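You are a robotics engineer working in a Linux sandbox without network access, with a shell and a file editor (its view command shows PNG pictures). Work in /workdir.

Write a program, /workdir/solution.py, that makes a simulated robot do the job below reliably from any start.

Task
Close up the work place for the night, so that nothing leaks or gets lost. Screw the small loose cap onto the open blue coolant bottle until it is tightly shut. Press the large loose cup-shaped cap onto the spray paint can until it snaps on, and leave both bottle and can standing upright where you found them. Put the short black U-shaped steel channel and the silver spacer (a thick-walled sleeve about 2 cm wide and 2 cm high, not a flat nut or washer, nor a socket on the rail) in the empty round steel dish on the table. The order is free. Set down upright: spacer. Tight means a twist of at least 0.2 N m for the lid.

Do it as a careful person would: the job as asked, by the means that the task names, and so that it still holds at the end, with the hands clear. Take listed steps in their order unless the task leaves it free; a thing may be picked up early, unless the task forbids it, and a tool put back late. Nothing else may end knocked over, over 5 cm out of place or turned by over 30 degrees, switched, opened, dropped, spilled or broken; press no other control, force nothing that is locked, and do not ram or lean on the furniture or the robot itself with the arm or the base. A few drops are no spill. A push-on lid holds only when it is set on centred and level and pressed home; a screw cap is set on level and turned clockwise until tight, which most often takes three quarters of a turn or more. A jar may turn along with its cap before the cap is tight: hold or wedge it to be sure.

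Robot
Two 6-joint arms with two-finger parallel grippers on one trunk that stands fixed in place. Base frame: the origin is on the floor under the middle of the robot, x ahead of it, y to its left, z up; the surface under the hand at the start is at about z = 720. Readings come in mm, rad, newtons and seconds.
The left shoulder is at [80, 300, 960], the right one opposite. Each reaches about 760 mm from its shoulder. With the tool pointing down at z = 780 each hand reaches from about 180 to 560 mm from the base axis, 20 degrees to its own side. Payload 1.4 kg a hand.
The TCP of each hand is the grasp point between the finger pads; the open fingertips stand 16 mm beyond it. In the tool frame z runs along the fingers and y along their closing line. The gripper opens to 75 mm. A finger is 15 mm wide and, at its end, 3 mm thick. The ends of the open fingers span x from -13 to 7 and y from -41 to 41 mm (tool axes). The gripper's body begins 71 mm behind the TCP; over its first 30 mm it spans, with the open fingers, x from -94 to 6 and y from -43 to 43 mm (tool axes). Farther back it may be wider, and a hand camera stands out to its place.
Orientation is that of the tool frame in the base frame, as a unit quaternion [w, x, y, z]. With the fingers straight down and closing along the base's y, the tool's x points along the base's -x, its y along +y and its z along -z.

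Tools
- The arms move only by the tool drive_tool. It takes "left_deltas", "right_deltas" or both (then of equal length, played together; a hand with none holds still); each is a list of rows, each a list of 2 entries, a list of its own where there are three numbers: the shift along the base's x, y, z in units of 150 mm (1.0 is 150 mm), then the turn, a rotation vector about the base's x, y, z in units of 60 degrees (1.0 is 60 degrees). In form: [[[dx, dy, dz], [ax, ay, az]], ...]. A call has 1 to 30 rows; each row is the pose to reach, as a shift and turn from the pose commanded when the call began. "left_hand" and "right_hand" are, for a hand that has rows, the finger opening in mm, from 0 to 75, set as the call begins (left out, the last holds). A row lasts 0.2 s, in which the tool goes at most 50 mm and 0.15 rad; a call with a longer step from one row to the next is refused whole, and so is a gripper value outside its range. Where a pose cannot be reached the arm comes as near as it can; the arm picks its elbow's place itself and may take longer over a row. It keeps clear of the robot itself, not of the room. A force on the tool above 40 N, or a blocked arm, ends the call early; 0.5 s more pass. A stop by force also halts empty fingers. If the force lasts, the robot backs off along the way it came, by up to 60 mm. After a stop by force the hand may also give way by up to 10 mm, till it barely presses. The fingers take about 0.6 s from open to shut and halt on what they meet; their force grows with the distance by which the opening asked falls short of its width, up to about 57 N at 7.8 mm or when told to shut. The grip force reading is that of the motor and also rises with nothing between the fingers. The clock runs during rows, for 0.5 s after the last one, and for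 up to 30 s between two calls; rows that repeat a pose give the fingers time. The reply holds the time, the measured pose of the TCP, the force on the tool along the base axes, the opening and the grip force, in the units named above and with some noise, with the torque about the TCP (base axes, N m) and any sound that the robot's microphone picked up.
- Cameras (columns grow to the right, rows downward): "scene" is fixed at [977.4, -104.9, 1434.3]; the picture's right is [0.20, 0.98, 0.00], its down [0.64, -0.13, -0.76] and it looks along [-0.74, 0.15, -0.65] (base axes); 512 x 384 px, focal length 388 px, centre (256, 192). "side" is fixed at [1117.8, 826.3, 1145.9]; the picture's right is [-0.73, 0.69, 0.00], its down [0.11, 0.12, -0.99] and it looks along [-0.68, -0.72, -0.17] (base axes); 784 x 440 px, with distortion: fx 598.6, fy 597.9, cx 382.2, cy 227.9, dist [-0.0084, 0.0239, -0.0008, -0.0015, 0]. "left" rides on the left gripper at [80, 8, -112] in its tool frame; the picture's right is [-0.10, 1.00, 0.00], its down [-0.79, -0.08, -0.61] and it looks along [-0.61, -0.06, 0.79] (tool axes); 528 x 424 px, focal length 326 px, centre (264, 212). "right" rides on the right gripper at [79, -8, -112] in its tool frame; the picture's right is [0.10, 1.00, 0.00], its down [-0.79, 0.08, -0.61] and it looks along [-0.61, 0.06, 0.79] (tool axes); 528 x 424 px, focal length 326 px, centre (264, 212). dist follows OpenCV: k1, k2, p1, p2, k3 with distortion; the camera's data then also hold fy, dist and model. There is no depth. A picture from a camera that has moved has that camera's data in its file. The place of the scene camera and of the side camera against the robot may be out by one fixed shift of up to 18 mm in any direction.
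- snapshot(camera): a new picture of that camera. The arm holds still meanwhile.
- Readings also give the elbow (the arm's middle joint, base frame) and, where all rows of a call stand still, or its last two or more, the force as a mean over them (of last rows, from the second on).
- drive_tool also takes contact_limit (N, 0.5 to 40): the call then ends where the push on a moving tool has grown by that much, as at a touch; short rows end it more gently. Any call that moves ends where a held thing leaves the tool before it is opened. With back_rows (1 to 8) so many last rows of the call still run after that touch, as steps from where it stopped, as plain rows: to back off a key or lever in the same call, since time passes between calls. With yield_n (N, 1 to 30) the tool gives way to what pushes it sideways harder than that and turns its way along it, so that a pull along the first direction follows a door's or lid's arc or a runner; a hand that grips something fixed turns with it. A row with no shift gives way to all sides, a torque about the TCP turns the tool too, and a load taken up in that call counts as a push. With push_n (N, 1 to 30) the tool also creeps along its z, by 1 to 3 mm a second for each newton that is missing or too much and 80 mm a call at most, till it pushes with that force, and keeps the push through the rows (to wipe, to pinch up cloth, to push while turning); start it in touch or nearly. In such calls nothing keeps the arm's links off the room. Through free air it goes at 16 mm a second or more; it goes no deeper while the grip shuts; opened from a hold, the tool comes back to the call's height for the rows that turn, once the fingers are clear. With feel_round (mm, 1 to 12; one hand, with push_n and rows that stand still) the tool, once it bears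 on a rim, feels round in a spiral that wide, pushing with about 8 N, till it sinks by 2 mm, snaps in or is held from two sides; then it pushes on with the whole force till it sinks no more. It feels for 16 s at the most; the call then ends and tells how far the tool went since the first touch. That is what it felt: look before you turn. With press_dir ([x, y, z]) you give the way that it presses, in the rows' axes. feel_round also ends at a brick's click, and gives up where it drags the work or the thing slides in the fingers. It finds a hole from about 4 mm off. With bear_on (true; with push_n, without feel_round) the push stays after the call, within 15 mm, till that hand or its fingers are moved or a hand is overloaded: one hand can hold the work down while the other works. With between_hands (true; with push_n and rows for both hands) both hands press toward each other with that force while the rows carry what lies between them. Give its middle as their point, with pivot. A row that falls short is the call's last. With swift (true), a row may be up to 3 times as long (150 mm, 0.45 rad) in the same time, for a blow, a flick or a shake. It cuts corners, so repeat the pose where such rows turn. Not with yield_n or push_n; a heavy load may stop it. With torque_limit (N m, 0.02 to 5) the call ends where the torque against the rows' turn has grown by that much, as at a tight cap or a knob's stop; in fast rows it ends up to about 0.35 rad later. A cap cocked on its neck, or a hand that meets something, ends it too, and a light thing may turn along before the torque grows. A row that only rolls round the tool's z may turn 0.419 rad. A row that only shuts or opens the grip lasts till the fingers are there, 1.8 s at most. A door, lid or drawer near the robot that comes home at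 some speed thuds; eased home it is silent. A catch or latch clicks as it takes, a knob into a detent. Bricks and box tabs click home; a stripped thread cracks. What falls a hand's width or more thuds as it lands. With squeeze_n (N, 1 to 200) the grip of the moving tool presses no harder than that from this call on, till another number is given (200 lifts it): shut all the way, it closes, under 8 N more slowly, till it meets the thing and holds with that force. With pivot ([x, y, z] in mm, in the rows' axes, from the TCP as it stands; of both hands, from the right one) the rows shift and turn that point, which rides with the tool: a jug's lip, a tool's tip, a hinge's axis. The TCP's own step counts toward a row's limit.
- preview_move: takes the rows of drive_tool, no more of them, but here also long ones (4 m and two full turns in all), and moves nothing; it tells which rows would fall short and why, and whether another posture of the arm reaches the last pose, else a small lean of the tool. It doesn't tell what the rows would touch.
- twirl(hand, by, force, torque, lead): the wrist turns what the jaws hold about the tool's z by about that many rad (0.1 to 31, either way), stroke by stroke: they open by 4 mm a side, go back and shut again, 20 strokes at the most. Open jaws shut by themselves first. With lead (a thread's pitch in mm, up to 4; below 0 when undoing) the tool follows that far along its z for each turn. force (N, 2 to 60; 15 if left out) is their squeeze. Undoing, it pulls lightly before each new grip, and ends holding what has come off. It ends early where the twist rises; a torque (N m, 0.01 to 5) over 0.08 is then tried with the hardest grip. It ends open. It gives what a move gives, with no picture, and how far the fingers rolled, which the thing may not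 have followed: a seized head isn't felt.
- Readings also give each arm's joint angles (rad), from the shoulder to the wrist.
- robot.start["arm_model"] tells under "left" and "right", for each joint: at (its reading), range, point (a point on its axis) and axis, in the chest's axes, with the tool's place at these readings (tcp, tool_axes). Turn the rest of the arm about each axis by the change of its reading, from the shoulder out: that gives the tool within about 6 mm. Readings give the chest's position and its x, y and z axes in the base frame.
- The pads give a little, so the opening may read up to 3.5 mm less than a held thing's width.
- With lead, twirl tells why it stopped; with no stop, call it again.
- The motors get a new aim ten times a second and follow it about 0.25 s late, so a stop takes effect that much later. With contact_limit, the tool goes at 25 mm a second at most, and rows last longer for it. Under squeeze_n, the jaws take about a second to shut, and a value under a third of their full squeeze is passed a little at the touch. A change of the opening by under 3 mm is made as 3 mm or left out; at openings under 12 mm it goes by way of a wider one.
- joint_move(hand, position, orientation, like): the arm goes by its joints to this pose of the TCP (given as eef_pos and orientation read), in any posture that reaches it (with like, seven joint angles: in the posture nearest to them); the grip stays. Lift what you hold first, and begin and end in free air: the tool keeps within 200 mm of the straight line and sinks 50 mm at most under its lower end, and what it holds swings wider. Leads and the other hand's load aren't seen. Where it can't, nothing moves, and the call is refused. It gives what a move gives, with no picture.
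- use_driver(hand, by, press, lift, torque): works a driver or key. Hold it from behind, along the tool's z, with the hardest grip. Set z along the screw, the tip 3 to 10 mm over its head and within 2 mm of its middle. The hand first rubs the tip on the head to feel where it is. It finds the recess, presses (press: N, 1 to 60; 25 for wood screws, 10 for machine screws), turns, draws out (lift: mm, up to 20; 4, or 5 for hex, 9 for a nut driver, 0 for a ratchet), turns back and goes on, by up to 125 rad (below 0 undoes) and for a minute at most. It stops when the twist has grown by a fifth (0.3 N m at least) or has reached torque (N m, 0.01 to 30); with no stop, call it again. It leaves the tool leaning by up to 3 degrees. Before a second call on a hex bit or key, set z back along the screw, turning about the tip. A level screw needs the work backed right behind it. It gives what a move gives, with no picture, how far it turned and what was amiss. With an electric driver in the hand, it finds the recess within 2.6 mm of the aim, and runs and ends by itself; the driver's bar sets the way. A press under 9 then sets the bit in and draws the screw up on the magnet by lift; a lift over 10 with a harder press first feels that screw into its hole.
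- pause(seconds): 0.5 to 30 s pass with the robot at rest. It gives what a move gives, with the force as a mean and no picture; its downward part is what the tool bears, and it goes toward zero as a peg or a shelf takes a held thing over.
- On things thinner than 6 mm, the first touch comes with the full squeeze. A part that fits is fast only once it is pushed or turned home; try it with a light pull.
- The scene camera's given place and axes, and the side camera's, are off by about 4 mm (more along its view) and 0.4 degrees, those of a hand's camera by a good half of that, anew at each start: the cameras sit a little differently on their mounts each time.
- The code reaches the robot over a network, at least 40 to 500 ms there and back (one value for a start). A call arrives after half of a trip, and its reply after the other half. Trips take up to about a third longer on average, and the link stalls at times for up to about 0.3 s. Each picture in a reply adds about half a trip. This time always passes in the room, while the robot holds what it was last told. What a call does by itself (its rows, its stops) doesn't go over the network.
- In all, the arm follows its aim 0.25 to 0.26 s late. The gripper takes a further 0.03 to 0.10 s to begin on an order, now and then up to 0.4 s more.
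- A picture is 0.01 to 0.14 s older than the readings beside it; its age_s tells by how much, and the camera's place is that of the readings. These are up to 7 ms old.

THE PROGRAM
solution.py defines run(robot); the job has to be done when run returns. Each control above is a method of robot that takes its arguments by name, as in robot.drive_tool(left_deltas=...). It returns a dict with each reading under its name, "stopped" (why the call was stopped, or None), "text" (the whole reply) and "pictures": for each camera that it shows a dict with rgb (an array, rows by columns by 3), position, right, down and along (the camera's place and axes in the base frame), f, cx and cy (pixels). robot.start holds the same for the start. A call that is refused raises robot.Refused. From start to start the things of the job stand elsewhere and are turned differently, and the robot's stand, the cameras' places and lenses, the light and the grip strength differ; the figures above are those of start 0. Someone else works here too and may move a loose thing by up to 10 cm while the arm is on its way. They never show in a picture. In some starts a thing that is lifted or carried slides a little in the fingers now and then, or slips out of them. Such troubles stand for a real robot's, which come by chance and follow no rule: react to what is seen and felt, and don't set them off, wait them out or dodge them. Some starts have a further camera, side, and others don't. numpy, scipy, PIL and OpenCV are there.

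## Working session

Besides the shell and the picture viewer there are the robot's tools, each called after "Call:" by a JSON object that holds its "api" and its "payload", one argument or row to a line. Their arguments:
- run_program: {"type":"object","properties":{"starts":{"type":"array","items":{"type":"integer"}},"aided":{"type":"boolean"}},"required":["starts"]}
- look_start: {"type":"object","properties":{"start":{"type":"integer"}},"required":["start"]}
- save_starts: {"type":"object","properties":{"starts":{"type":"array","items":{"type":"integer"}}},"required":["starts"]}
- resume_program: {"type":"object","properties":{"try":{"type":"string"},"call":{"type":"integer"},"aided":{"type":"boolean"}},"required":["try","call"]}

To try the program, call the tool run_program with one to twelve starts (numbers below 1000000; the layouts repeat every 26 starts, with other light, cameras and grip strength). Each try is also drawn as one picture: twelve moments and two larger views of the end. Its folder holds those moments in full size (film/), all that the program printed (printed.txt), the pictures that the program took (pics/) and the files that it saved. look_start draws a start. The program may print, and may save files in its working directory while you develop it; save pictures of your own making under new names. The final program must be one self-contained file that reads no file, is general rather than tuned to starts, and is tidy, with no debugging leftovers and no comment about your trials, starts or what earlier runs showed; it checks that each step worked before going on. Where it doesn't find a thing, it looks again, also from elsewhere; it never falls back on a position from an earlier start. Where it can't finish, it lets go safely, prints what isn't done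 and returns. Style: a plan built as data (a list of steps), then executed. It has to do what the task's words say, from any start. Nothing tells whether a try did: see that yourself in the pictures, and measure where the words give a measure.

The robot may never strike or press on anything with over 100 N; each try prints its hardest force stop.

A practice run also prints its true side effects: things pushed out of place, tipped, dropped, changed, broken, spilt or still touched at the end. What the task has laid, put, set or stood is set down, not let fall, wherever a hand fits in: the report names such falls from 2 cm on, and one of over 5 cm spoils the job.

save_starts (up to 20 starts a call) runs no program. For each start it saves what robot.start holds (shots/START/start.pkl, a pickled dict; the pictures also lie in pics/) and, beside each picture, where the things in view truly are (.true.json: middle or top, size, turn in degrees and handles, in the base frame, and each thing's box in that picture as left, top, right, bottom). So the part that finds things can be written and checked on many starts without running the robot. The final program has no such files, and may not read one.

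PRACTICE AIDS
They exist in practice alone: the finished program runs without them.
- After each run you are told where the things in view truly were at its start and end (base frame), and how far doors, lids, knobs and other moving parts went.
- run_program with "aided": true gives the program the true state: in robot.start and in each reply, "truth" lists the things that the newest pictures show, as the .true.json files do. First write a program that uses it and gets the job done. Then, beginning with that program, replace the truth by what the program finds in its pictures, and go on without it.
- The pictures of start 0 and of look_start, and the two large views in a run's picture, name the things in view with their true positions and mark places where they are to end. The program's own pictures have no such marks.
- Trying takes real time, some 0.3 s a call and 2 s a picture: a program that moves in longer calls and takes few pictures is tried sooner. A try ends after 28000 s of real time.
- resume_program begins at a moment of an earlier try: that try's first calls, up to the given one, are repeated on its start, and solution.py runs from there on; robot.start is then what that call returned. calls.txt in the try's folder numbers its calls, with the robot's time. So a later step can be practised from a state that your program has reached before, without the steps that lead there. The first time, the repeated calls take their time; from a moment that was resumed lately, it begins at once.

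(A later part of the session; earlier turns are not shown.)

```bash
cd /workdir; mkdir -p dev; cat > dev/lay.py <<'E'
import json,pickle,glob,sys
import numpy as np
for s in range(40):
    d=pickle.load(open(f'shots/{s}/start.pkl','rb'))
    th={}
    for f in glob.glob(f'shots/{s}/pics/*.true.json'):
        for t in json.load(open(f))['things']:
            n=t['name']
            if n=='lid': n='cap' if t['size'][0]<55 else 'cup'
            if n in('coolant bottle','spray can','steel channel','steel spacer','cap','cup','steel parts dish'):
                th[n]=t
    print(s,list(d['pictures']),d['left_eef_pos'],d['right_eef_pos'],d['chest position'], d['pictures']['scene']['position'],d['pictures']['scene']['f'])
    for n in('coolant bottle','cap','spray can','cup','steel channel','steel spacer','steel parts dish'):
        t=th.get(n)
        print('    ',n, (t['centre'],t['size'],t['yaw'],t['tilt'],t['foot_top_z']) if t else None)
E
python3 dev/lay.py
```

```text
0 ['scene', 'right', 'left', 'side'] [306.5, 300.8, 884.5] [393.8, -299.7, 884.3] [-0.1, -0.1, 959.8] [ 977.4 -104.9 1434.3] 388.2
     coolant bottle ([430.0, 225.0, 831.0], [117.0, 58.0, 223.0], -151.0, 0, [720.0, 943.0])
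     cap ([540.0, 200.0, 731.0], [40.0, 40.0, 22.0], -90.0, 0, [720.0, 742.0])
     spray can ([346.0, -219.0, 809.0], [66.0, 66.0, 179.0], -113.0, 0, [720.0, 899.0])
     cup ([520.0, -220.0, 746.0], [66.0, 66.0, 51.0], -90.0, 0, [720.0, 771.0])
     steel channel ([333.0, -127.0, 733.0], [48.0, 34.0, 26.0], 113.0, 0, [720.0, 746.0])
     steel spacer ([349.0, -12.0, 730.0], [20.0, 19.0, 20.0], -147.0, 0, [720.0, 740.0])
     steel parts dish ([562.0, -40.0, 741.0], [150.0, 146.0, 42.0], 83.0, 0, [720.0, 762.0])
1 ['scene', 'right', 'left', 'side'] [397.0, 299.8, 886.4] [308.2, -300.1, 885.0] [0.0, 0.0, 960.0] [1000.8  -97.  1368.1] 394.8
     coolant bottle ([396.0, 195.0, 831.0], [117.0, 58.0, 223.0], -87.0, 0, [720.0, 943.0])
     cap ([540.0, 200.0, 731.0], [40.0, 40.0, 22.0], -90.0, 0, [720.0, 742.0])
     spray can ([414.0, -266.0, 809.0], [66.0, 66.0, 179.0], -64.0, 0, [720.0, 899.0])
     cup ([520.0, -220.0, 746.0], [66.0, 66.0, 51.0], -90.0, 0, [720.0, 771.0])
     steel channel ([372.0, -70.0, 733.0], [48.0, 34.0, 26.0], -92.0, 0, [720.0, 746.0])
     steel spacer ([323.0, -40.0, 730.0], [20.0, 19.0, 20.0], -88.0, 0, [720.0, 740.0])
     steel parts dish ([542.0, 35.0, 741.0], [150.0, 146.0, 42.0], -154.0, 0, [720.0, 762.0])
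2 ['scene', 'right', 'left', 'side'] [496.3, 303.4, 884.9] [302.8, -302.1, 884.4] [0.1, 0.1, 960.1] [ 892.7   70.3 1512.2] 437.4
     coolant bottle ([390.0, 260.0, 831.0], [117.0, 58.0, 223.0], -138.0, 0, [720.0, 943.0])
     cap ([540.0, 250.0, 731.0], [40.0, 40.0, 22.0], -90.0, 0, [720.0, 742.0])
     spray can ([405.0, -240.0, 809.0], [66.0, 66.0, 179.0], -61.0, 0, [720.0, 899.0])
     cup ([520.0, -170.0, 746.0], [66.0, 66.0, 51.0], -90.0, 0, [720.0, 771.0])
     steel channel ([345.0, 73.0, 733.0], [48.0, 34.0, 26.0], -90.0, 0, [720.0, 746.0])
     steel spacer ([450.0, 171.0, 730.0], [20.0, 19.0, 20.0], -99.0, 0, [720.0, 740.0])
     steel parts dish ([501.0, 8.0, 741.0], [150.0, 146.0, 42.0], -105.0, 0, [720.0, 762.0])
3 ['scene', 'right', 'left', 'side'] [322.8, 539.9, 888.1] [397.9, -299.4, 885.7] [-0.1, 0.1, 960.1] [1038.2  478.3 1426.3] 527.5
     coolant bottle ([426.0, 301.0, 831.0], [117.0, 58.0, 223.0], 75.0, 0, [720.0, 943.0])
     cap None
     spray can ([429.0, -231.0, 809.0], [66.0, 66.0, 179.0], -94.0, 0, [720.0, 899.0])
     cup ([570.0, -220.0, 746.0], [66.0, 66.0, 51.0], -90.0, 0, [720.0, 771.0])
     steel channel ([470.0, -137.0, 733.0], [48.0, 34.0, 26.0], 4.0, 0, [720.0, 746.0])
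     steel spacer ([397.0, 121.0, 730.0], [20.0, 19.0, 20.0], 21.0, 0, [720.0, 740.0])
     steel parts dish ([607.0, 36.0, 741.0], [150.0, 146.0, 42.0], -82.0, 0, [720.0, 762.0])
4 ['scene', 'right', 'left', 'side'] [306.8, 300.2, 885.4] [397.8, -300.1, 884.7] [0.0, 0.2, 960.0] [ 682.4  609.  1355.4] 527.5
     coolant bottle ([460.0, 258.0, 831.0], [117.0, 58.0, 223.0], 70.0, 0, [720.0, 943.0])
     cap ([540.0, 200.0, 731.0], [40.0, 40.0, 22.0], -90.0, 0, [720.0, 742.0])
     spray can ([407.0, -211.0, 809.0], [66.0, 66.0, 179.0], -79.0, 0, [720.0, 899.0])
     cup ([520.0, -220.0, 746.0], [66.0, 66.0, 51.0], -90.0, 0, [720.0, 771.0])
     steel channel ([375.0, -77.0, 733.0], [48.0, 34.0, 26.0], 57.0, 0, [720.0, 746.0])
     steel spacer ([483.0, 145.0, 730.0], [20.0, 19.0, 20.0], 60.0, 0, [720.0, 740.0])
     steel parts dish ([543.0, -35.0, 741.0], [150.0, 146.0, 42.0], 120.0, 0, [720.0, 762.0])
5 ['scene', 'right', 'left', 'side'] [322.6, 538.3, 887.7] [398.1, -299.7, 884.4] [0.1, 0.1, 960.1] [ 807.8  470.4 1637.6] 525.4
     coolant bottle ([455.0, 316.0, 831.0], [117.0, 58.0, 223.0], -120.0, 0, [720.0, 943.0])
     cap None
     spray can ([471.0, -256.0, 809.0], [66.0, 66.0, 179.0], 161.0, 0, [720.0, 899.0])
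     cup ([570.0, -220.0, 746.0], [66.0, 66.0, 51.0], -90.0, 0, [720.0, 771.0])
     steel channel ([402.0, -12.0, 733.0], [48.0, 34.0, 26.0], -94.0, 0, [720.0, 746.0])
     steel spacer ([418.0, 57.0, 730.0], [20.0, 19.0, 20.0], 40.0, 0, [720.0, 740.0])
     steel parts dish ([578.0, -39.0, 741.0], [150.0, 146.0, 42.0], 163.0, 0, [720.0, 762.0])
6 ['scene', 'right', 'left', 'side'] [399.2, 300.4, 885.6] [397.5, -302.6, 884.5] [0.0, -0.1, 960.0] [1058.5  308.4 1363.2] 477.7
     coolant bottle ([484.0, 101.0, 831.0], [117.0, 58.0, 223.0], 119.0, 0, [720.0, 943.0])
     cap ([640.0, 150.0, 731.0], [40.0, 40.0, 22.0], -90.0, 0, [720.0, 742.0])
     spray can ([499.0, -345.0, 809.0], [66.0, 66.0, 179.0], -158.0, 0, [720.0, 899.0])
     cup ([620.0, -270.0, 746.0], [66.0, 66.0, 51.0], -90.0, 0, [720.0, 771.0])
     steel channel ([480.0, -74.0, 733.0], [48.0, 34.0, 26.0], -160.0, 0, [720.0, 746.0])
     steel spacer ([505.0, -147.0, 730.0], [20.0, 19.0, 20.0], 25.0, 0, [720.0, 740.0])
     steel parts dish ([648.0, -108.0, 741.0], [150.0, 146.0, 42.0], -149.0, 0, [720.0, 762.0])
7 ['scene', 'right', 'left', 'side'] [393.3, 297.7, 890.5] [393.9, -302.6, 884.4] [0.1, -0.1, 960.0] [1044.2  456.6 1765.4] 527.5
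     coolant bottle ([444.0, 155.0, 831.0], [117.0, 58.0, 223.0], -45.0, 0, [720.0, 943.0])
     cap ([590.0, 200.0, 731.0], [40.0, 40.0, 22.0], -90.0, 0, [720.0, 742.0])
     spray can ([496.0, -314.0, 809.0], [66.0, 66.0, 179.0], 7.0, 0, [720.0, 899.0])
     cup ([570.0, -220.0, 746.0], [66.0, 66.0, 51.0], -90.0, 0, [720.0, 771.0])
     steel channel ([558.0, -105.0, 733.0], [48.0, 34.0, 26.0], 54.0, 0, [720.0, 746.0])
     steel spacer ([386.0, 27.0, 730.0], [20.0, 19.0, 20.0], 137.0, 0, [720.0, 740.0])
     steel parts dish ([614.0, 32.0, 741.0], [150.0, 146.0, 42.0], 163.0, 0, [720.0, 762.0])
8 ['scene', 'right', 'left', 'side'] [306.5, 298.6, 884.6] [393.8, -299.9, 884.3] [0.1, -0.1, 959.9] [ 620.2 -427.  1593.4] 386.2
     coolant bottle ([427.0, 231.0, 831.0], [117.0, 58.0, 223.0], -11.0, 0, [720.0, 943.0])
     cap ([590.0, 200.0, 731.0], [40.0, 40.0, 22.0], -90.0, 0, [720.0, 742.0])
     spray can ([416.0, -186.0, 809.0], [66.0, 66.0, 179.0], 58.0, 0, [720.0, 899.0])
     cup ([570.0, -220.0, 746.0], [66.0, 66.0, 51.0], -90.0, 0, [720.0, 771.0])
     steel channel ([463.0, -22.0, 733.0], [48.0, 34.0, 26.0], 49.0, 0, [720.0, 746.0])
     steel spacer ([382.0, 116.0, 730.0], [20.0, 19.0, 20.0], -17.0, 0, [720.0, 740.0])
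     steel parts dish ([614.0, 16.0, 741.0], [150.0, 146.0, 42.0], -166.0, 0, [720.0, 762.0])
9 ['scene', 'right', 'left', 'side'] [302.0, 302.2, 887.5] [397.9, -299.7, 884.5] [-0.1, -0.1, 959.9] [ 939.9  271.  1550.1] 511.0
     coolant bottle ([429.0, 255.0, 831.0], [117.0, 58.0, 223.0], -178.0, 0, [720.0, 943.0])
     cap ([590.0, 150.0, 731.0], [40.0, 40.0, 22.0], -90.0, 0, [720.0, 742.0])
     spray can ([543.0, -176.0, 809.0], [66.0, 66.0, 179.0], 109.0, 0, [720.0, 899.0])
     cup ([570.0, -270.0, 746.0], [66.0, 66.0, 51.0], -90.0, 0, [720.0, 771.0])
     steel channel ([432.0, -100.0, 733.0], [48.0, 34.0, 26.0], -4.0, 0, [720.0, 746.0])
     steel spacer ([475.0, -32.0, 730.0], [20.0, 19.0, 20.0], -172.0, 0, [720.0, 740.0])
     steel parts dish ([614.0, -26.0, 741.0], [150.0, 146.0, 42.0], 179.0, 0, [720.0, 762.0])
10 ['scene', 'right', 'left', 'side'] [293.5, 566.7, 887.5] [398.2, -299.8, 884.6] [0.1, 0.0, 959.9] [ 823.8 -163.  1641.2] 407.6
     coolant bottle ([478.0, 355.0, 831.0], [117.0, 58.0, 223.0], -102.0, 0, [720.0, 943.0])
     cap None
     spray can ([364.0, -166.0, 809.0], [66.0, 66.0, 179.0], 15.0, 0, [720.0, 899.0])
     cup ([520.0, -170.0, 746.0], [66.0, 66.0, 51.0], -90.0, 0, [720.0, 771.0])
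     steel channel ([373.0, 43.0, 733.0], [48.0, 34.0, 26.0], -67.0, 0, [720.0, 746.0])
     steel spacer ([412.0, 113.0, 730.0], [20.0, 19.0, 20.0], -25.0, 0, [720.0, 740.0])
     steel parts dish ([552.0, -14.0, 741.0], [150.0, 146.0, 42.0], 14.0, 0, [720.0, 762.0])
11 ['scene', 'right', 'left', 'side'] [307.3, 301.9, 884.4] [305.5, -300.2, 884.0] [-0.0, -0.0, 960.0] [ 996.4   87.7 1577.5] 477.1
     coolant bottle ([423.0, 211.0, 831.0], [117.0, 58.0, 223.0], 80.0, 0, [720.0, 943.0])
     cap ([590.0, 150.0, 731.0], [40.0, 40.0, 22.0], -90.0, 0, [720.0, 742.0])
     spray can ([439.0, -339.0, 809.0], [66.0, 66.0, 179.0], -37.0, 0, [720.0, 899.0])
     cup ([570.0, -270.0, 746.0], [66.0, 66.0, 51.0], -90.0, 0, [720.0, 771.0])
     steel channel ([438.0, -139.0, 733.0], [48.0, 34.0, 26.0], 16.0, 0, [720.0, 746.0])
     steel spacer ([465.0, 45.0, 730.0], [20.0, 19.0, 20.0], 125.0, 0, [720.0, 740.0])
     steel parts dish ([611.0, -131.0, 741.0], [150.0, 146.0, 42.0], -16.0, 0, [720.0, 762.0])
12 ['scene', 'right', 'left', 'side'] [306.4, 555.9, 887.5] [398.1, -302.0, 884.5] [0.0, -0.0, 960.2] [ 915.3  530.7 1476.9] 527.5
     coolant bottle ([479.0, 306.0, 831.0], [117.0, 58.0, 223.0], 96.0, 0, [720.0, 943.0])
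     cap None
     spray can ([393.0, -129.0, 809.0], [66.0, 66.0, 179.0], -130.0, 0, [720.0, 899.0])
     cup ([520.0, -220.0, 746.0], [66.0, 66.0, 51.0], -90.0, 0, [720.0, 771.0])
     steel channel ([345.0, 63.0, 733.0], [48.0, 34.0, 26.0], 29.0, 0, [720.0, 746.0])
     steel spacer ([401.0, -40.0, 730.0], [20.0, 19.0, 20.0], 115.0, 0, [720.0, 740.0])
     steel parts dish None
13 ['scene', 'right', 'left', 'side'] [303.1, 302.5, 887.5] [398.1, -301.6, 884.6] [-0.0, -0.0, 959.9] [ 927.   250.8 1458. ] 450.1
     coolant bottle ([456.0, 276.0, 831.0], [117.0, 58.0, 223.0], 108.0, 0, [720.0, 943.0])
     cap ([540.0, 250.0, 731.0], [40.0, 40.0, 22.0], -90.0, 0, [720.0, 742.0])
     spray can ([359.0, -58.0, 809.0], [66.0, 66.0, 179.0], -100.0, 0, [720.0, 899.0])
     cup ([520.0, -170.0, 746.0], [66.0, 66.0, 51.0], -90.0, 0, [720.0, 771.0])
     steel channel ([409.0, 39.0, 733.0], [48.0, 34.0, 26.0], -97.0, 0, [720.0, 746.0])
     steel spacer ([404.0, 131.0, 730.0], [20.0, 19.0, 20.0], 40.0, 0, [720.0, 740.0])
     steel parts dish ([548.0, 121.0, 741.0], [150.0, 146.0, 42.0], -178.0, 0, [720.0, 762.0])
14 ['scene', 'right', 'left', 'side'] [305.8, 302.5, 884.7] [307.0, -300.1, 884.1] [-0.2, 0.0, 960.0] [ 730.2  516.9 1461.7] 515.8
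     coolant bottle ([508.0, 254.0, 831.0], [117.0, 58.0, 223.0], 25.0, 0, [720.0, 943.0])
     cap ([590.0, 150.0, 731.0], [40.0, 40.0, 22.0], -90.0, 0, [720.0, 742.0])
     spray can ([414.0, -262.0, 809.0], [66.0, 66.0, 179.0], -114.0, 0, [720.0, 899.0])
     cup ([570.0, -270.0, 746.0], [66.0, 66.0, 51.0], -90.0, 0, [720.0, 771.0])
     steel channel ([408.0, -50.0, 733.0], [48.0, 34.0, 26.0], 89.0, 0, [720.0, 746.0])
     steel spacer ([515.0, 122.0, 730.0], [20.0, 19.0, 20.0], -50.0, 0, [720.0, 740.0])
     steel parts dish ([574.0, -81.0, 741.0], [150.0, 146.0, 42.0], 26.0, 0, [720.0, 762.0])
15 ['scene', 'right', 'left', 'side'] [398.0, 302.9, 884.9] [398.4, -302.8, 884.3] [-0.1, -0.1, 959.8] [ 860.7  289.6 1565.5] 501.9
     coolant bottle ([430.0, 171.0, 831.0], [117.0, 58.0, 223.0], 94.0, 0, [720.0, 943.0])
     cap ([590.0, 150.0, 731.0], [40.0, 40.0, 22.0], -90.0, 0, [720.0, 742.0])
     spray can ([473.0, -341.0, 809.0], [66.0, 66.0, 179.0], -166.0, 0, [720.0, 899.0])
     cup ([570.0, -270.0, 746.0], [66.0, 66.0, 51.0], -90.0, 0, [720.0, 771.0])
     steel channel ([456.0, -199.0, 733.0], [48.0, 34.0, 26.0], 97.0, 0, [720.0, 746.0])
     steel spacer ([478.0, -5.0, 730.0], [20.0, 19.0, 20.0], -11.0, 0, [720.0, 740.0])
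     steel parts dish ([598.0, -97.0, 741.0], [150.0, 146.0, 42.0], -179.0, 0, [720.0, 762.0])
16 ['scene', 'right', 'left', 'side'] [396.6, 298.2, 886.3] [397.5, -300.5, 885.1] [0.0, 0.1, 960.1] [ 903.3  244.8 1517.1] 484.6
     coolant bottle ([453.0, 162.0, 831.0], [117.0, 58.0, 223.0], -131.0, 0, [720.0, 943.0])
     cap ([590.0, 150.0, 731.0], [40.0, 40.0, 22.0], -90.0, 0, [720.0, 742.0])
     spray can ([452.0, -268.0, 809.0], [66.0, 66.0, 179.0], 166.0, 0, [720.0, 899.0])
     cup ([570.0, -270.0, 746.0], [66.0, 66.0, 51.0], -90.0, 0, [720.0, 771.0])
     steel channel ([396.0, -141.0, 733.0], [48.0, 34.0, 26.0], -94.0, 0, [720.0, 746.0])
     steel spacer ([399.0, 55.0, 730.0], [20.0, 19.0, 20.0], -96.0, 0, [720.0, 740.0])
     steel parts dish ([602.0, -52.0, 741.0], [150.0, 146.0, 42.0], 168.0, 0, [720.0, 762.0])
17 ['scene', 'right', 'left', 'side'] [304.9, 300.0, 886.0] [397.7, -302.8, 885.5] [-0.0, 0.1, 959.9] [ 733.7  453.9 1523.6] 454.6
     coolant bottle ([460.0, 249.0, 831.0], [117.0, 58.0, 223.0], -137.0, 0, [720.0, 943.0])
     cap ([590.0, 200.0, 731.0], [40.0, 40.0, 22.0], -90.0, 0, [720.0, 742.0])
     spray can ([445.0, -255.0, 809.0], [66.0, 66.0, 179.0], -59.0, 0, [720.0, 899.0])
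     cup ([570.0, -220.0, 746.0], [66.0, 66.0, 51.0], -90.0, 0, [720.0, 771.0])
     steel channel ([399.0, -23.0, 733.0], [48.0, 34.0, 26.0], 63.0, 0, [720.0, 746.0])
     steel spacer ([521.0, 120.0, 730.0], [20.0, 19.0, 20.0], 164.0, 0, [720.0, 740.0])
     steel parts dish ([585.0, -66.0, 741.0], [150.0, 146.0, 42.0], -116.0, 0, [720.0, 762.0])
18 ['scene', 'right', 'left', 'side'] [398.5, 299.4, 886.1] [307.8, -299.2, 884.9] [0.1, 0.2, 960.0] [1043.    69.2 1370.1] 433.7
     coolant bottle ([465.0, 278.0, 831.0], [117.0, 58.0, 223.0], -84.0, 0, [720.0, 943.0])
     cap ([540.0, 200.0, 731.0], [40.0, 40.0, 22.0], -90.0, 0, [720.0, 742.0])
     spray can ([400.0, -287.0, 809.0], [66.0, 66.0, 179.0], 119.0, 0, [720.0, 899.0])
     cup ([520.0, -220.0, 746.0], [66.0, 66.0, 51.0], -90.0, 0, [720.0, 771.0])
     steel channel ([331.0, -156.0, 733.0], [48.0, 34.0, 26.0], 49.0, 0, [720.0, 746.0])
     steel spacer ([420.0, 161.0, 730.0], [20.0, 19.0, 20.0], -158.0, 0, [720.0, 740.0])
     steel parts dish ([550.0, 5.0, 741.0], [150.0, 146.0, 42.0], -32.0, 0, [720.0, 762.0])
19 ['scene', 'right', 'left', 'side'] [306.9, 300.0, 884.5] [396.9, -300.4, 884.3] [0.2, -0.1, 960.2] [ 968.4   36.2 1510.6] 424.5
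     coolant bottle ([428.0, 225.0, 831.0], [117.0, 58.0, 223.0], -78.0, 0, [720.0, 943.0])
     cap ([590.0, 150.0, 731.0], [40.0, 40.0, 22.0], -90.0, 0, [720.0, 742.0])
     spray can ([404.0, -205.0, 809.0], [66.0, 66.0, 179.0], -132.0, 0, [720.0, 899.0])
     cup ([570.0, -270.0, 746.0], [66.0, 66.0, 51.0], -90.0, 0, [720.0, 771.0])
     steel channel ([398.0, -45.0, 733.0], [48.0, 34.0, 26.0], -44.0, 0, [720.0, 746.0])
     steel spacer ([396.0, 64.0, 730.0], [20.0, 19.0, 20.0], -148.0, 0, [720.0, 740.0])
     steel parts dish ([566.0, -93.0, 741.0], [150.0, 146.0, 42.0], -148.0, 0, [720.0, 762.0])
20 ['scene', 'right', 'left', 'side'] [397.2, 299.9, 885.5] [306.5, -299.9, 884.6] [-0.1, 0.1, 960.1] [ 613.9 -459.1 1533.7] 379.8
     coolant bottle ([441.0, 142.0, 831.0], [117.0, 58.0, 223.0], -92.0, 0, [720.0, 943.0])
     cap ([540.0, 200.0, 731.0], [40.0, 40.0, 22.0], -90.0, 0, [720.0, 742.0])
     spray can ([432.0, -278.0, 809.0], [66.0, 66.0, 179.0], -83.0, 0, [720.0, 899.0])
     cup ([520.0, -220.0, 746.0], [66.0, 66.0, 51.0], -90.0, 0, [720.0, 771.0])
     steel channel ([362.0, 6.0, 733.0], [48.0, 34.0, 26.0], 149.0, 0, [720.0, 746.0])
     steel spacer ([367.0, 151.0, 730.0], [20.0, 19.0, 20.0], 18.0, 0, [720.0, 740.0])
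     steel parts dish ([534.0, -36.0, 741.0], [150.0, 146.0, 42.0], 162.0, 0, [720.0, 762.0])
21 ['scene', 'right', 'left', 'side'] [306.0, 300.2, 884.4] [395.9, -299.5, 884.0] [0.1, -0.1, 960.1] [ 885.9 -304.8 1514.4] 403.5
     coolant bottle ([488.0, 273.0, 831.0], [117.0, 58.0, 223.0], 104.0, 0, [720.0, 943.0])
     cap ([590.0, 200.0, 731.0], [40.0, 40.0, 22.0], -90.0, 0, [720.0, 742.0])
     spray can ([480.0, -309.0, 809.0], [66.0, 66.0, 179.0], 174.0, 0, [720.0, 899.0])
     cup ([570.0, -220.0, 746.0], [66.0, 66.0, 51.0], -90.0, 0, [720.0, 771.0])
     steel channel ([534.0, -144.0, 733.0], [48.0, 34.0, 26.0], 86.0, 0, [720.0, 746.0])
     steel spacer ([395.0, -50.0, 730.0], [20.0, 19.0, 20.0], 120.0, 0, [720.0, 740.0])
     steel parts dish ([561.0, 34.0, 741.0], [150.0, 146.0, 42.0], 1.0, 0, [720.0, 762.0])
22 ['scene', 'right', 'left', 'side'] [498.6, 299.8, 889.4] [397.4, -300.8, 884.7] [-0.1, 0.1, 960.2] [1024.4 -221.2 1436. ] 403.8
     coolant bottle ([413.0, 250.0, 831.0], [117.0, 58.0, 223.0], -113.0, 0, [720.0, 943.0])
     cap ([590.0, 200.0, 731.0], [40.0, 40.0, 22.0], -90.0, 0, [720.0, 742.0])
     spray can ([431.0, -187.0, 809.0], [66.0, 66.0, 179.0], 89.0, 0, [720.0, 899.0])
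     cup ([570.0, -220.0, 746.0], [66.0, 66.0, 51.0], -90.0, 0, [720.0, 771.0])
     steel channel ([463.0, -73.0, 733.0], [48.0, 34.0, 26.0], 74.0, 0, [720.0, 746.0])
     steel spacer ([428.0, 123.0, 730.0], [20.0, 19.0, 20.0], -77.0, 0, [720.0, 740.0])
     steel parts dish ([598.0, 12.0, 741.0], [150.0, 146.0, 42.0], 93.0, 0, [720.0, 762.0])
23 ['scene', 'right', 'left', 'side'] [497.0, 301.1, 884.0] [304.9, -299.6, 883.9] [0.1, 0.1, 960.2] [1138.8 -101.  1371.4] 429.7
     coolant bottle ([409.0, 241.0, 831.0], [117.0, 58.0, 223.0], 179.0, 0, [720.0, 943.0])
     cap ([590.0, 150.0, 731.0], [40.0, 40.0, 22.0], -90.0, 0, [720.0, 742.0])
     spray can ([420.0, -309.0, 809.0], [66.0, 66.0, 179.0], 98.0, 0, [720.0, 899.0])
     cup ([570.0, -270.0, 746.0], [66.0, 66.0, 51.0], -90.0, 0, [720.0, 771.0])
     steel channel ([396.0, -88.0, 733.0], [48.0, 34.0, 26.0], 56.0, 0, [720.0, 746.0])
     steel spacer ([479.0, -11.0, 730.0], [20.0, 19.0, 20.0], -39.0, 0, [720.0, 740.0])
     steel parts dish None
24 ['scene', 'right', 'left', 'side'] [326.3, 537.3, 886.8] [396.4, -299.9, 883.9] [0.2, -0.1, 959.8] [ 769.1 1074.9 1667.8] 527.5
     coolant bottle ([479.0, 293.0, 831.0], [117.0, 58.0, 223.0], 104.0, 0, [720.0, 943.0])
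     cap None
     spray can ([500.0, -291.0, 809.0], [66.0, 66.0, 179.0], -57.0, 0, [720.0, 899.0])
     cup ([620.0, -220.0, 746.0], [66.0, 66.0, 51.0], -90.0, 0, [720.0, 771.0])
     steel channel ([512.0, -77.0, 733.0], [48.0, 34.0, 26.0], -31.0, 0, [720.0, 746.0])
     steel spacer ([464.0, 82.0, 730.0], [20.0, 19.0, 20.0], 156.0, 0, [720.0, 740.0])
     steel parts dish None
25 ['scene', 'right', 'left', 'side'] [394.6, 299.5, 890.0] [397.9, -303.3, 884.3] [0.0, -0.0, 959.7] [1354.2 -150.2 1659.6] 527.5
     coolant bottle ([426.0, 202.0, 831.0], [117.0, 58.0, 223.0], -120.0, 0, [720.0, 943.0])
     cap ([590.0, 200.0, 731.0], [40.0, 40.0, 22.0], -90.0, 0, [720.0, 742.0])
     spray can ([447.0, -296.0, 809.0], [66.0, 66.0, 179.0], 13.0, 0, [720.0, 899.0])
     cup ([570.0, -220.0, 746.0], [66.0, 66.0, 51.0], -90.0, 0, [720.0, 771.0])
     steel channel ([432.0, -11.0, 733.0], [48.0, 34.0, 26.0], 98.0, 0, [720.0, 746.0])
     steel spacer ([454.0, -74.0, 730.0], [20.0, 19.0, 20.0], -86.0, 0, [720.0, 740.0])
     steel parts dish ([611.0, 13.0, 741.0], [150.0, 146.0, 42.0], -114.0, 0, [720.0, 762.0])
26 ['scene', 'right', 'left', 'side'] [306.6, 299.7, 884.9] [393.9, -302.8, 884.2] [-0.0, 0.0, 960.0] [ 932.8  -50.1 1495.6] 391.8
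     coolant bottle ([430.0, 225.0, 831.0], [117.0, 58.0, 223.0], -151.0, 0, [720.0, 943.0])
     cap ([540.0, 200.0, 731.0], [40.0, 40.0, 22.0], -90.0, 0, [720.0, 742.0])
     spray can ([346.0, -219.0, 809.0], [66.0, 66.0, 179.0], -113.0, 0, [720.0, 899.0])
     cup ([520.0, -220.0, 746.0], [66.0, 66.0, 51.0], -90.0, 0, [720.0, 771.0])
     steel channel ([333.0, -127.0, 733.0], [48.0, 34.0, 26.0], 113.0, 0, [720.0, 746.0])
     steel spacer ([349.0, -12.0, 730.0], [20.0, 19.0, 20.0], -147.0, 0, [720.0, 740.0])
     steel parts dish ([562.0, -40.0, 741.0], [150.0, 146.0, 42.0], 83.0, 0, [720.0, 762.0])
27 ['scene', 'right', 'left', 'side'] [396.9, 296.5, 885.7] [308.7, -299.6, 884.6] [-0.1, 0.1, 960.1] [ 946.7  180.3 1416.8] 430.7
     coolant bottle ([396.0, 195.0, 831.0], [117.0, 58.0, 223.0], -87.0, 0, [720.0, 943.0])
     cap ([540.0, 200.0, 731.0], [40.0, 40.0, 22.0], -90.0, 0, [720.0, 742.0])
     spray can ([414.0, -266.0, 809.0], [66.0, 66.0, 179.0], -64.0, 0, [720.0, 899.0])
     cup ([520.0, -220.0, 746.0], [66.0, 66.0, 51.0], -90.0, 0, [720.0, 771.0])
     steel channel ([372.0, -70.0, 733.0], [48.0, 34.0, 26.0], -92.0, 0, [720.0, 746.0])
     steel spacer ([323.0, -40.0, 730.0], [20.0, 19.0, 20.0], -88.0, 0, [720.0, 740.0])
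     steel parts dish ([542.0, 35.0, 741.0], [150.0, 146.0, 42.0], -154.0, 0, [720.0, 762.0])
28 ['scene', 'right', 'left', 'side'] [496.4, 297.9, 885.2] [303.2, -299.8, 884.3] [-0.0, 0.1, 960.0] [ 789.2 -486.7 1366.4] 424.1
     coolant bottle ([390.0, 260.0, 831.0], [117.0, 58.0, 223.0], -138.0, 0, [720.0, 943.0])
     cap ([540.0, 250.0, 731.0], [40.0, 40.0, 22.0], -90.0, 0, [720.0, 742.0])
     spray can ([405.0, -240.0, 809.0], [66.0, 66.0, 179.0], -61.0, 0, [720.0, 899.0])
     cup ([520.0, -170.0, 746.0], [66.0, 66.0, 51.0], -90.0, 0, [720.0, 771.0])
     steel channel ([345.0, 73.0, 733.0], [48.0, 34.0, 26.0], -90.0, 0, [720.0, 746.0])
     steel spacer ([450.0, 171.0, 730.0], [20.0, 19.0, 20.0], -99.0, 0, [720.0, 740.0])
     steel parts dish ([501.0, 8.0, 741.0], [150.0, 146.0, 42.0], -105.0, 0, [720.0, 762.0])
29 ['scene', 'right', 'left', 'side'] [323.0, 539.9, 886.9] [397.4, -303.0, 885.2] [0.0, -0.1, 960.1] [1124.7  247.3 1424.4] 464.9
     coolant bottle ([426.0, 301.0, 831.0], [117.0, 58.0, 223.0], 75.0, 0, [720.0, 943.0])
     cap None
     spray can ([429.0, -231.0, 809.0], [66.0, 66.0, 179.0], -94.0, 0, [720.0, 899.0])
     cup ([570.0, -220.0, 746.0], [66.0, 66.0, 51.0], -90.0, 0, [720.0, 771.0])
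     steel channel ([470.0, -137.0, 733.0], [48.0, 34.0, 26.0], 4.0, 0, [720.0, 746.0])
     steel spacer ([397.0, 121.0, 730.0], [20.0, 19.0, 20.0], 21.0, 0, [720.0, 740.0])
     steel parts dish None
30 ['scene', 'right', 'left', 'side'] [307.5, 300.8, 885.4] [397.6, -302.0, 884.6] [-0.1, -0.1, 960.0] [ 757.5  533.2 1393.9] 515.2
     coolant bottle ([460.0, 258.0, 831.0], [117.0, 58.0, 223.0], 70.0, 0, [720.0, 943.0])
     cap ([540.0, 200.0, 731.0], [40.0, 40.0, 22.0], -90.0, 0, [720.0, 742.0])
     spray can ([407.0, -211.0, 809.0], [66.0, 66.0, 179.0], -79.0, 0, [720.0, 899.0])
     cup ([520.0, -220.0, 746.0], [66.0, 66.0, 51.0], -90.0, 0, [720.0, 771.0])
     steel channel ([375.0, -77.0, 733.0], [48.0, 34.0, 26.0], 57.0, 0, [720.0, 746.0])
     steel spacer ([483.0, 145.0, 730.0], [20.0, 19.0, 20.0], 60.0, 0, [720.0, 740.0])
     steel parts dish ([543.0, -35.0, 741.0], [150.0, 146.0, 42.0], 120.0, 0, [720.0, 762.0])
31 ['scene', 'right', 'left', 'side'] [322.5, 538.3, 887.6] [398.1, -299.8, 884.7] [-0.2, -0.2, 960.0] [ 503.5  768.2 1524.5] 527.5
     coolant bottle ([455.0, 316.0, 831.0], [117.0, 58.0, 223.0], -120.0, 0, [720.0, 943.0])
     cap None
     spray can ([471.0, -256.0, 809.0], [66.0, 66.0, 179.0], 161.0, 0, [720.0, 899.0])
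     cup ([570.0, -220.0, 746.0], [66.0, 66.0, 51.0], -90.0, 0, [720.0, 771.0])
     steel channel ([402.0, -12.0, 733.0], [48.0, 34.0, 26.0], -94.0, 0, [720.0, 746.0])
     steel spacer ([418.0, 57.0, 730.0], [20.0, 19.0, 20.0], 40.0, 0, [720.0, 740.0])
     steel parts dish ([578.0, -39.0, 741.0], [150.0, 146.0, 42.0], 163.0, 0, [720.0, 762.0])
32 ['scene', 'right', 'left', 'side'] [399.0, 300.8, 886.0] [397.7, -300.6, 884.5] [0.0, 0.1, 960.0] [ 839.6  528.6 1369.6] 487.3
     coolant bottle ([484.0, 101.0, 831.0], [117.0, 58.0, 223.0], 119.0, 0, [720.0, 943.0])
     cap ([640.0, 150.0, 731.0], [40.0, 40.0, 22.0], -90.0, 0, [720.0, 742.0])
     spray can ([499.0, -345.0, 809.0], [66.0, 66.0, 179.0], -158.0, 0, [720.0, 899.0])
     cup ([620.0, -270.0, 746.0], [66.0, 66.0, 51.0], -90.0, 0, [720.0, 771.0])
     steel channel ([480.0, -74.0, 733.0], [48.0, 34.0, 26.0], -160.0, 0, [720.0, 746.0])
     steel spacer ([505.0, -147.0, 730.0], [20.0, 19.0, 20.0], 25.0, 0, [720.0, 740.0])
     steel parts dish ([648.0, -108.0, 741.0], [150.0, 146.0, 42.0], -149.0, 0, [720.0, 762.0])
33 ['scene', 'right', 'left', 'side'] [393.3, 297.6, 890.4] [393.9, -302.5, 884.6] [-0.1, 0.1, 960.0] [1085.1   22.6 1350.3] 402.8
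     coolant bottle ([444.0, 155.0, 831.0], [117.0, 58.0, 223.0], -45.0, 0, [720.0, 943.0])
     cap ([590.0, 200.0, 731.0], [40.0, 40.0, 22.0], -90.0, 0, [720.0, 742.0])
     spray can ([496.0, -314.0, 809.0], [66.0, 66.0, 179.0], 7.0, 0, [720.0, 899.0])
     cup ([570.0, -220.0, 746.0], [66.0, 66.0, 51.0], -90.0, 0, [720.0, 771.0])
     steel channel ([558.0, -105.0, 733.0], [48.0, 34.0, 26.0], 54.0, 0, [720.0, 746.0])
     steel spacer ([386.0, 27.0, 730.0], [20.0, 19.0, 20.0], 137.0, 0, [720.0, 740.0])
     steel parts dish ([614.0, 32.0, 741.0], [150.0, 146.0, 42.0], 163.0, 0, [720.0, 762.0])
34 ['scene', 'right', 'left', 'side'] [306.5, 298.9, 884.7] [394.0, -299.9, 884.4] [0.0, 0.0, 960.2] [1072.8  -92.5 1374.5] 391.4
     coolant bottle ([427.0, 231.0, 831.0], [117.0, 58.0, 223.0], -11.0, 0, [720.0, 943.0])
     cap ([590.0, 200.0, 731.0], [40.0, 40.0, 22.0], -90.0, 0, [720.0, 742.0])
     spray can ([416.0, -186.0, 809.0], [66.0, 66.0, 179.0], 58.0, 0, [720.0, 899.0])
     cup ([570.0, -220.0, 746.0], [66.0, 66.0, 51.0], -90.0, 0, [720.0, 771.0])
     steel channel ([463.0, -22.0, 733.0], [48.0, 34.0, 26.0], 49.0, 0, [720.0, 746.0])
     steel spacer ([382.0, 116.0, 730.0], [20.0, 19.0, 20.0], -17.0, 0, [720.0, 740.0])
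     steel parts dish ([614.0, 16.0, 741.0], [150.0, 146.0, 42.0], -166.0, 0, [720.0, 762.0])
35 ['scene', 'right', 'left', 'side'] [305.2, 298.1, 887.9] [397.9, -299.2, 884.4] [0.0, -0.0, 959.9] [ 870.8  358.8 1561. ] 527.5
     coolant bottle ([429.0, 255.0, 831.0], [117.0, 58.0, 223.0], -178.0, 0, [720.0, 943.0])
     cap ([590.0, 150.0, 731.0], [40.0, 40.0, 22.0], -90.0, 0, [720.0, 742.0])
     spray can ([543.0, -176.0, 809.0], [66.0, 66.0, 179.0], 109.0, 0, [720.0, 899.0])
     cup ([570.0, -270.0, 746.0], [66.0, 66.0, 51.0], -90.0, 0, [720.0, 771.0])
     steel channel ([432.0, -100.0, 733.0], [48.0, 34.0, 26.0], -4.0, 0, [720.0, 746.0])
     steel spacer ([475.0, -32.0, 730.0], [20.0, 19.0, 20.0], -172.0, 0, [720.0, 740.0])
     steel parts dish ([614.0, -26.0, 741.0], [150.0, 146.0, 42.0], 179.0, 0, [720.0, 762.0])
36 ['scene', 'right', 'left', 'side'] [293.7, 566.4, 887.2] [398.2, -298.1, 884.5] [-0.0, 0.1, 959.9] [ 576.7  657.3 1621. ] 492.9
     coolant bottle ([478.0, 355.0, 831.0], [117.0, 58.0, 223.0], -102.0, 0, [720.0, 943.0])
     cap None
     spray can ([364.0, -166.0, 809.0], [66.0, 66.0, 179.0], 15.0, 0, [720.0, 899.0])
     cup ([520.0, -170.0, 746.0], [66.0, 66.0, 51.0], -90.0, 0, [720.0, 771.0])
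     steel channel ([373.0, 43.0, 733.0], [48.0, 34.0, 26.0], -67.0, 0, [720.0, 746.0])
     steel spacer ([412.0, 113.0, 730.0], [20.0, 19.0, 20.0], -25.0, 0, [720.0, 740.0])
     steel parts dish ([552.0, -14.0, 741.0], [150.0, 146.0, 42.0], 14.0, 0, [720.0, 762.0])
37 ['scene', 'right', 'left', 'side'] [307.8, 298.4, 885.1] [305.3, -300.0, 884.1] [0.0, 0.1, 959.9] [1119.6 -157.2 1440.2] 417.5
     coolant bottle ([423.0, 211.0, 831.0], [117.0, 58.0, 223.0], 80.0, 0, [720.0, 943.0])
     cap ([590.0, 150.0, 731.0], [40.0, 40.0, 22.0], -90.0, 0, [720.0, 742.0])
     spray can ([439.0, -339.0, 809.0], [66.0, 66.0, 179.0], -37.0, 0, [720.0, 899.0])
     cup ([570.0, -270.0, 746.0], [66.0, 66.0, 51.0], -90.0, 0, [720.0, 771.0])
     steel channel ([438.0, -139.0, 733.0], [48.0, 34.0, 26.0], 16.0, 0, [720.0, 746.0])
     steel spacer ([465.0, 45.0, 730.0], [20.0, 19.0, 20.0], 125.0, 0, [720.0, 740.0])
     steel parts dish ([611.0, -131.0, 741.0], [150.0, 146.0, 42.0], -16.0, 0, [720.0, 762.0])
38 ['scene', 'right', 'left', 'side'] [309.2, 556.3, 890.5] [398.5, -301.9, 884.4] [0.1, -0.1, 959.9] [ 641.5  625.3 1609.6] 527.5
     coolant bottle ([479.0, 306.0, 831.0], [117.0, 58.0, 223.0], 96.0, 0, [720.0, 943.0])
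     cap None
     spray can ([393.0, -129.0, 809.0], [66.0, 66.0, 179.0], -130.0, 0, [720.0, 899.0])
     cup ([520.0, -220.0, 746.0], [66.0, 66.0, 51.0], -90.0, 0, [720.0, 771.0])
     steel channel ([345.0, 63.0, 733.0], [48.0, 34.0, 26.0], 29.0, 0, [720.0, 746.0])
     steel spacer ([401.0, -40.0, 730.0], [20.0, 19.0, 20.0], 115.0, 0, [720.0, 740.0])
     steel parts dish None
39 ['scene', 'right', 'left', 'side'] [302.6, 297.2, 886.8] [397.8, -301.0, 884.4] [0.1, -0.1, 959.9] [ 894.3 -255.2 1471.8] 442.0
     coolant bottle ([456.0, 276.0, 831.0], [117.0, 58.0, 223.0], 108.0, 0, [720.0, 943.0])
     cap ([540.0, 250.0, 731.0], [40.0, 40.0, 22.0], -90.0, 0, [720.0, 742.0])
     spray can ([359.0, -58.0, 809.0], [66.0, 66.0, 179.0], -100.0, 0, [720.0, 899.0])
     cup ([520.0, -170.0, 746.0], [66.0, 66.0, 51.0], -90.0, 0, [720.0, 771.0])
     steel channel ([409.0, 39.0, 733.0], [48.0, 34.0, 26.0], -97.0, 0, [720.0, 746.0])
     steel spacer ([404.0, 131.0, 730.0], [20.0, 19.0, 20.0], 40.0, 0, [720.0, 740.0])
     steel parts dish ([548.0, 121.0, 741.0], [150.0, 146.0, 42.0], -178.0, 0, [720.0, 762.0])
```

```bash
cd /workdir; cat > dev/mont.py <<'E'
import pickle,sys,cv2,numpy as np
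def mont(ims,cols,out,labels=None):
    h=max(i.shape[0] for i in ims); w=max(i.shape[1] for i in ims)
    rows=(len(ims)+cols-1)//cols
    M=np.zeros((rows*h,cols*w,3),np.uint8)
    for k,i in enumerate(ims):
        i=i.copy()
        if labels: cv2.putText(i,str(labels[k]),(4,16),0,0.55,(255,255,0),2)
        M[k//cols*h:k//cols*h+i.shape[0],k%cols*w:k%cols*w+i.shape[1]]=i
    cv2.imwrite(out,M[...,::-1])
if __name__=='__main__':
    cam=sys.argv[1]; ss=[int(a) for a in sys.argv[3:]]
    ims=[pickle.load(open(f'shots/{s}/start.pkl','rb'))['pictures'][cam]['rgb'] for s in ss]
    mont(ims,3,sys.argv[2],ss)
E
mkdir -p v; python3 dev/mont.py scene v/a.png 0 1 2 3 4 5 6 7 8;  python3 dev/mont.py scene v/b.png 9 10 11 12 13 14 15 16 17; python3 dev/mont.py scene v/c.png 18 19 20 21 22 23 24 25 29
```

```text
(no output)
```

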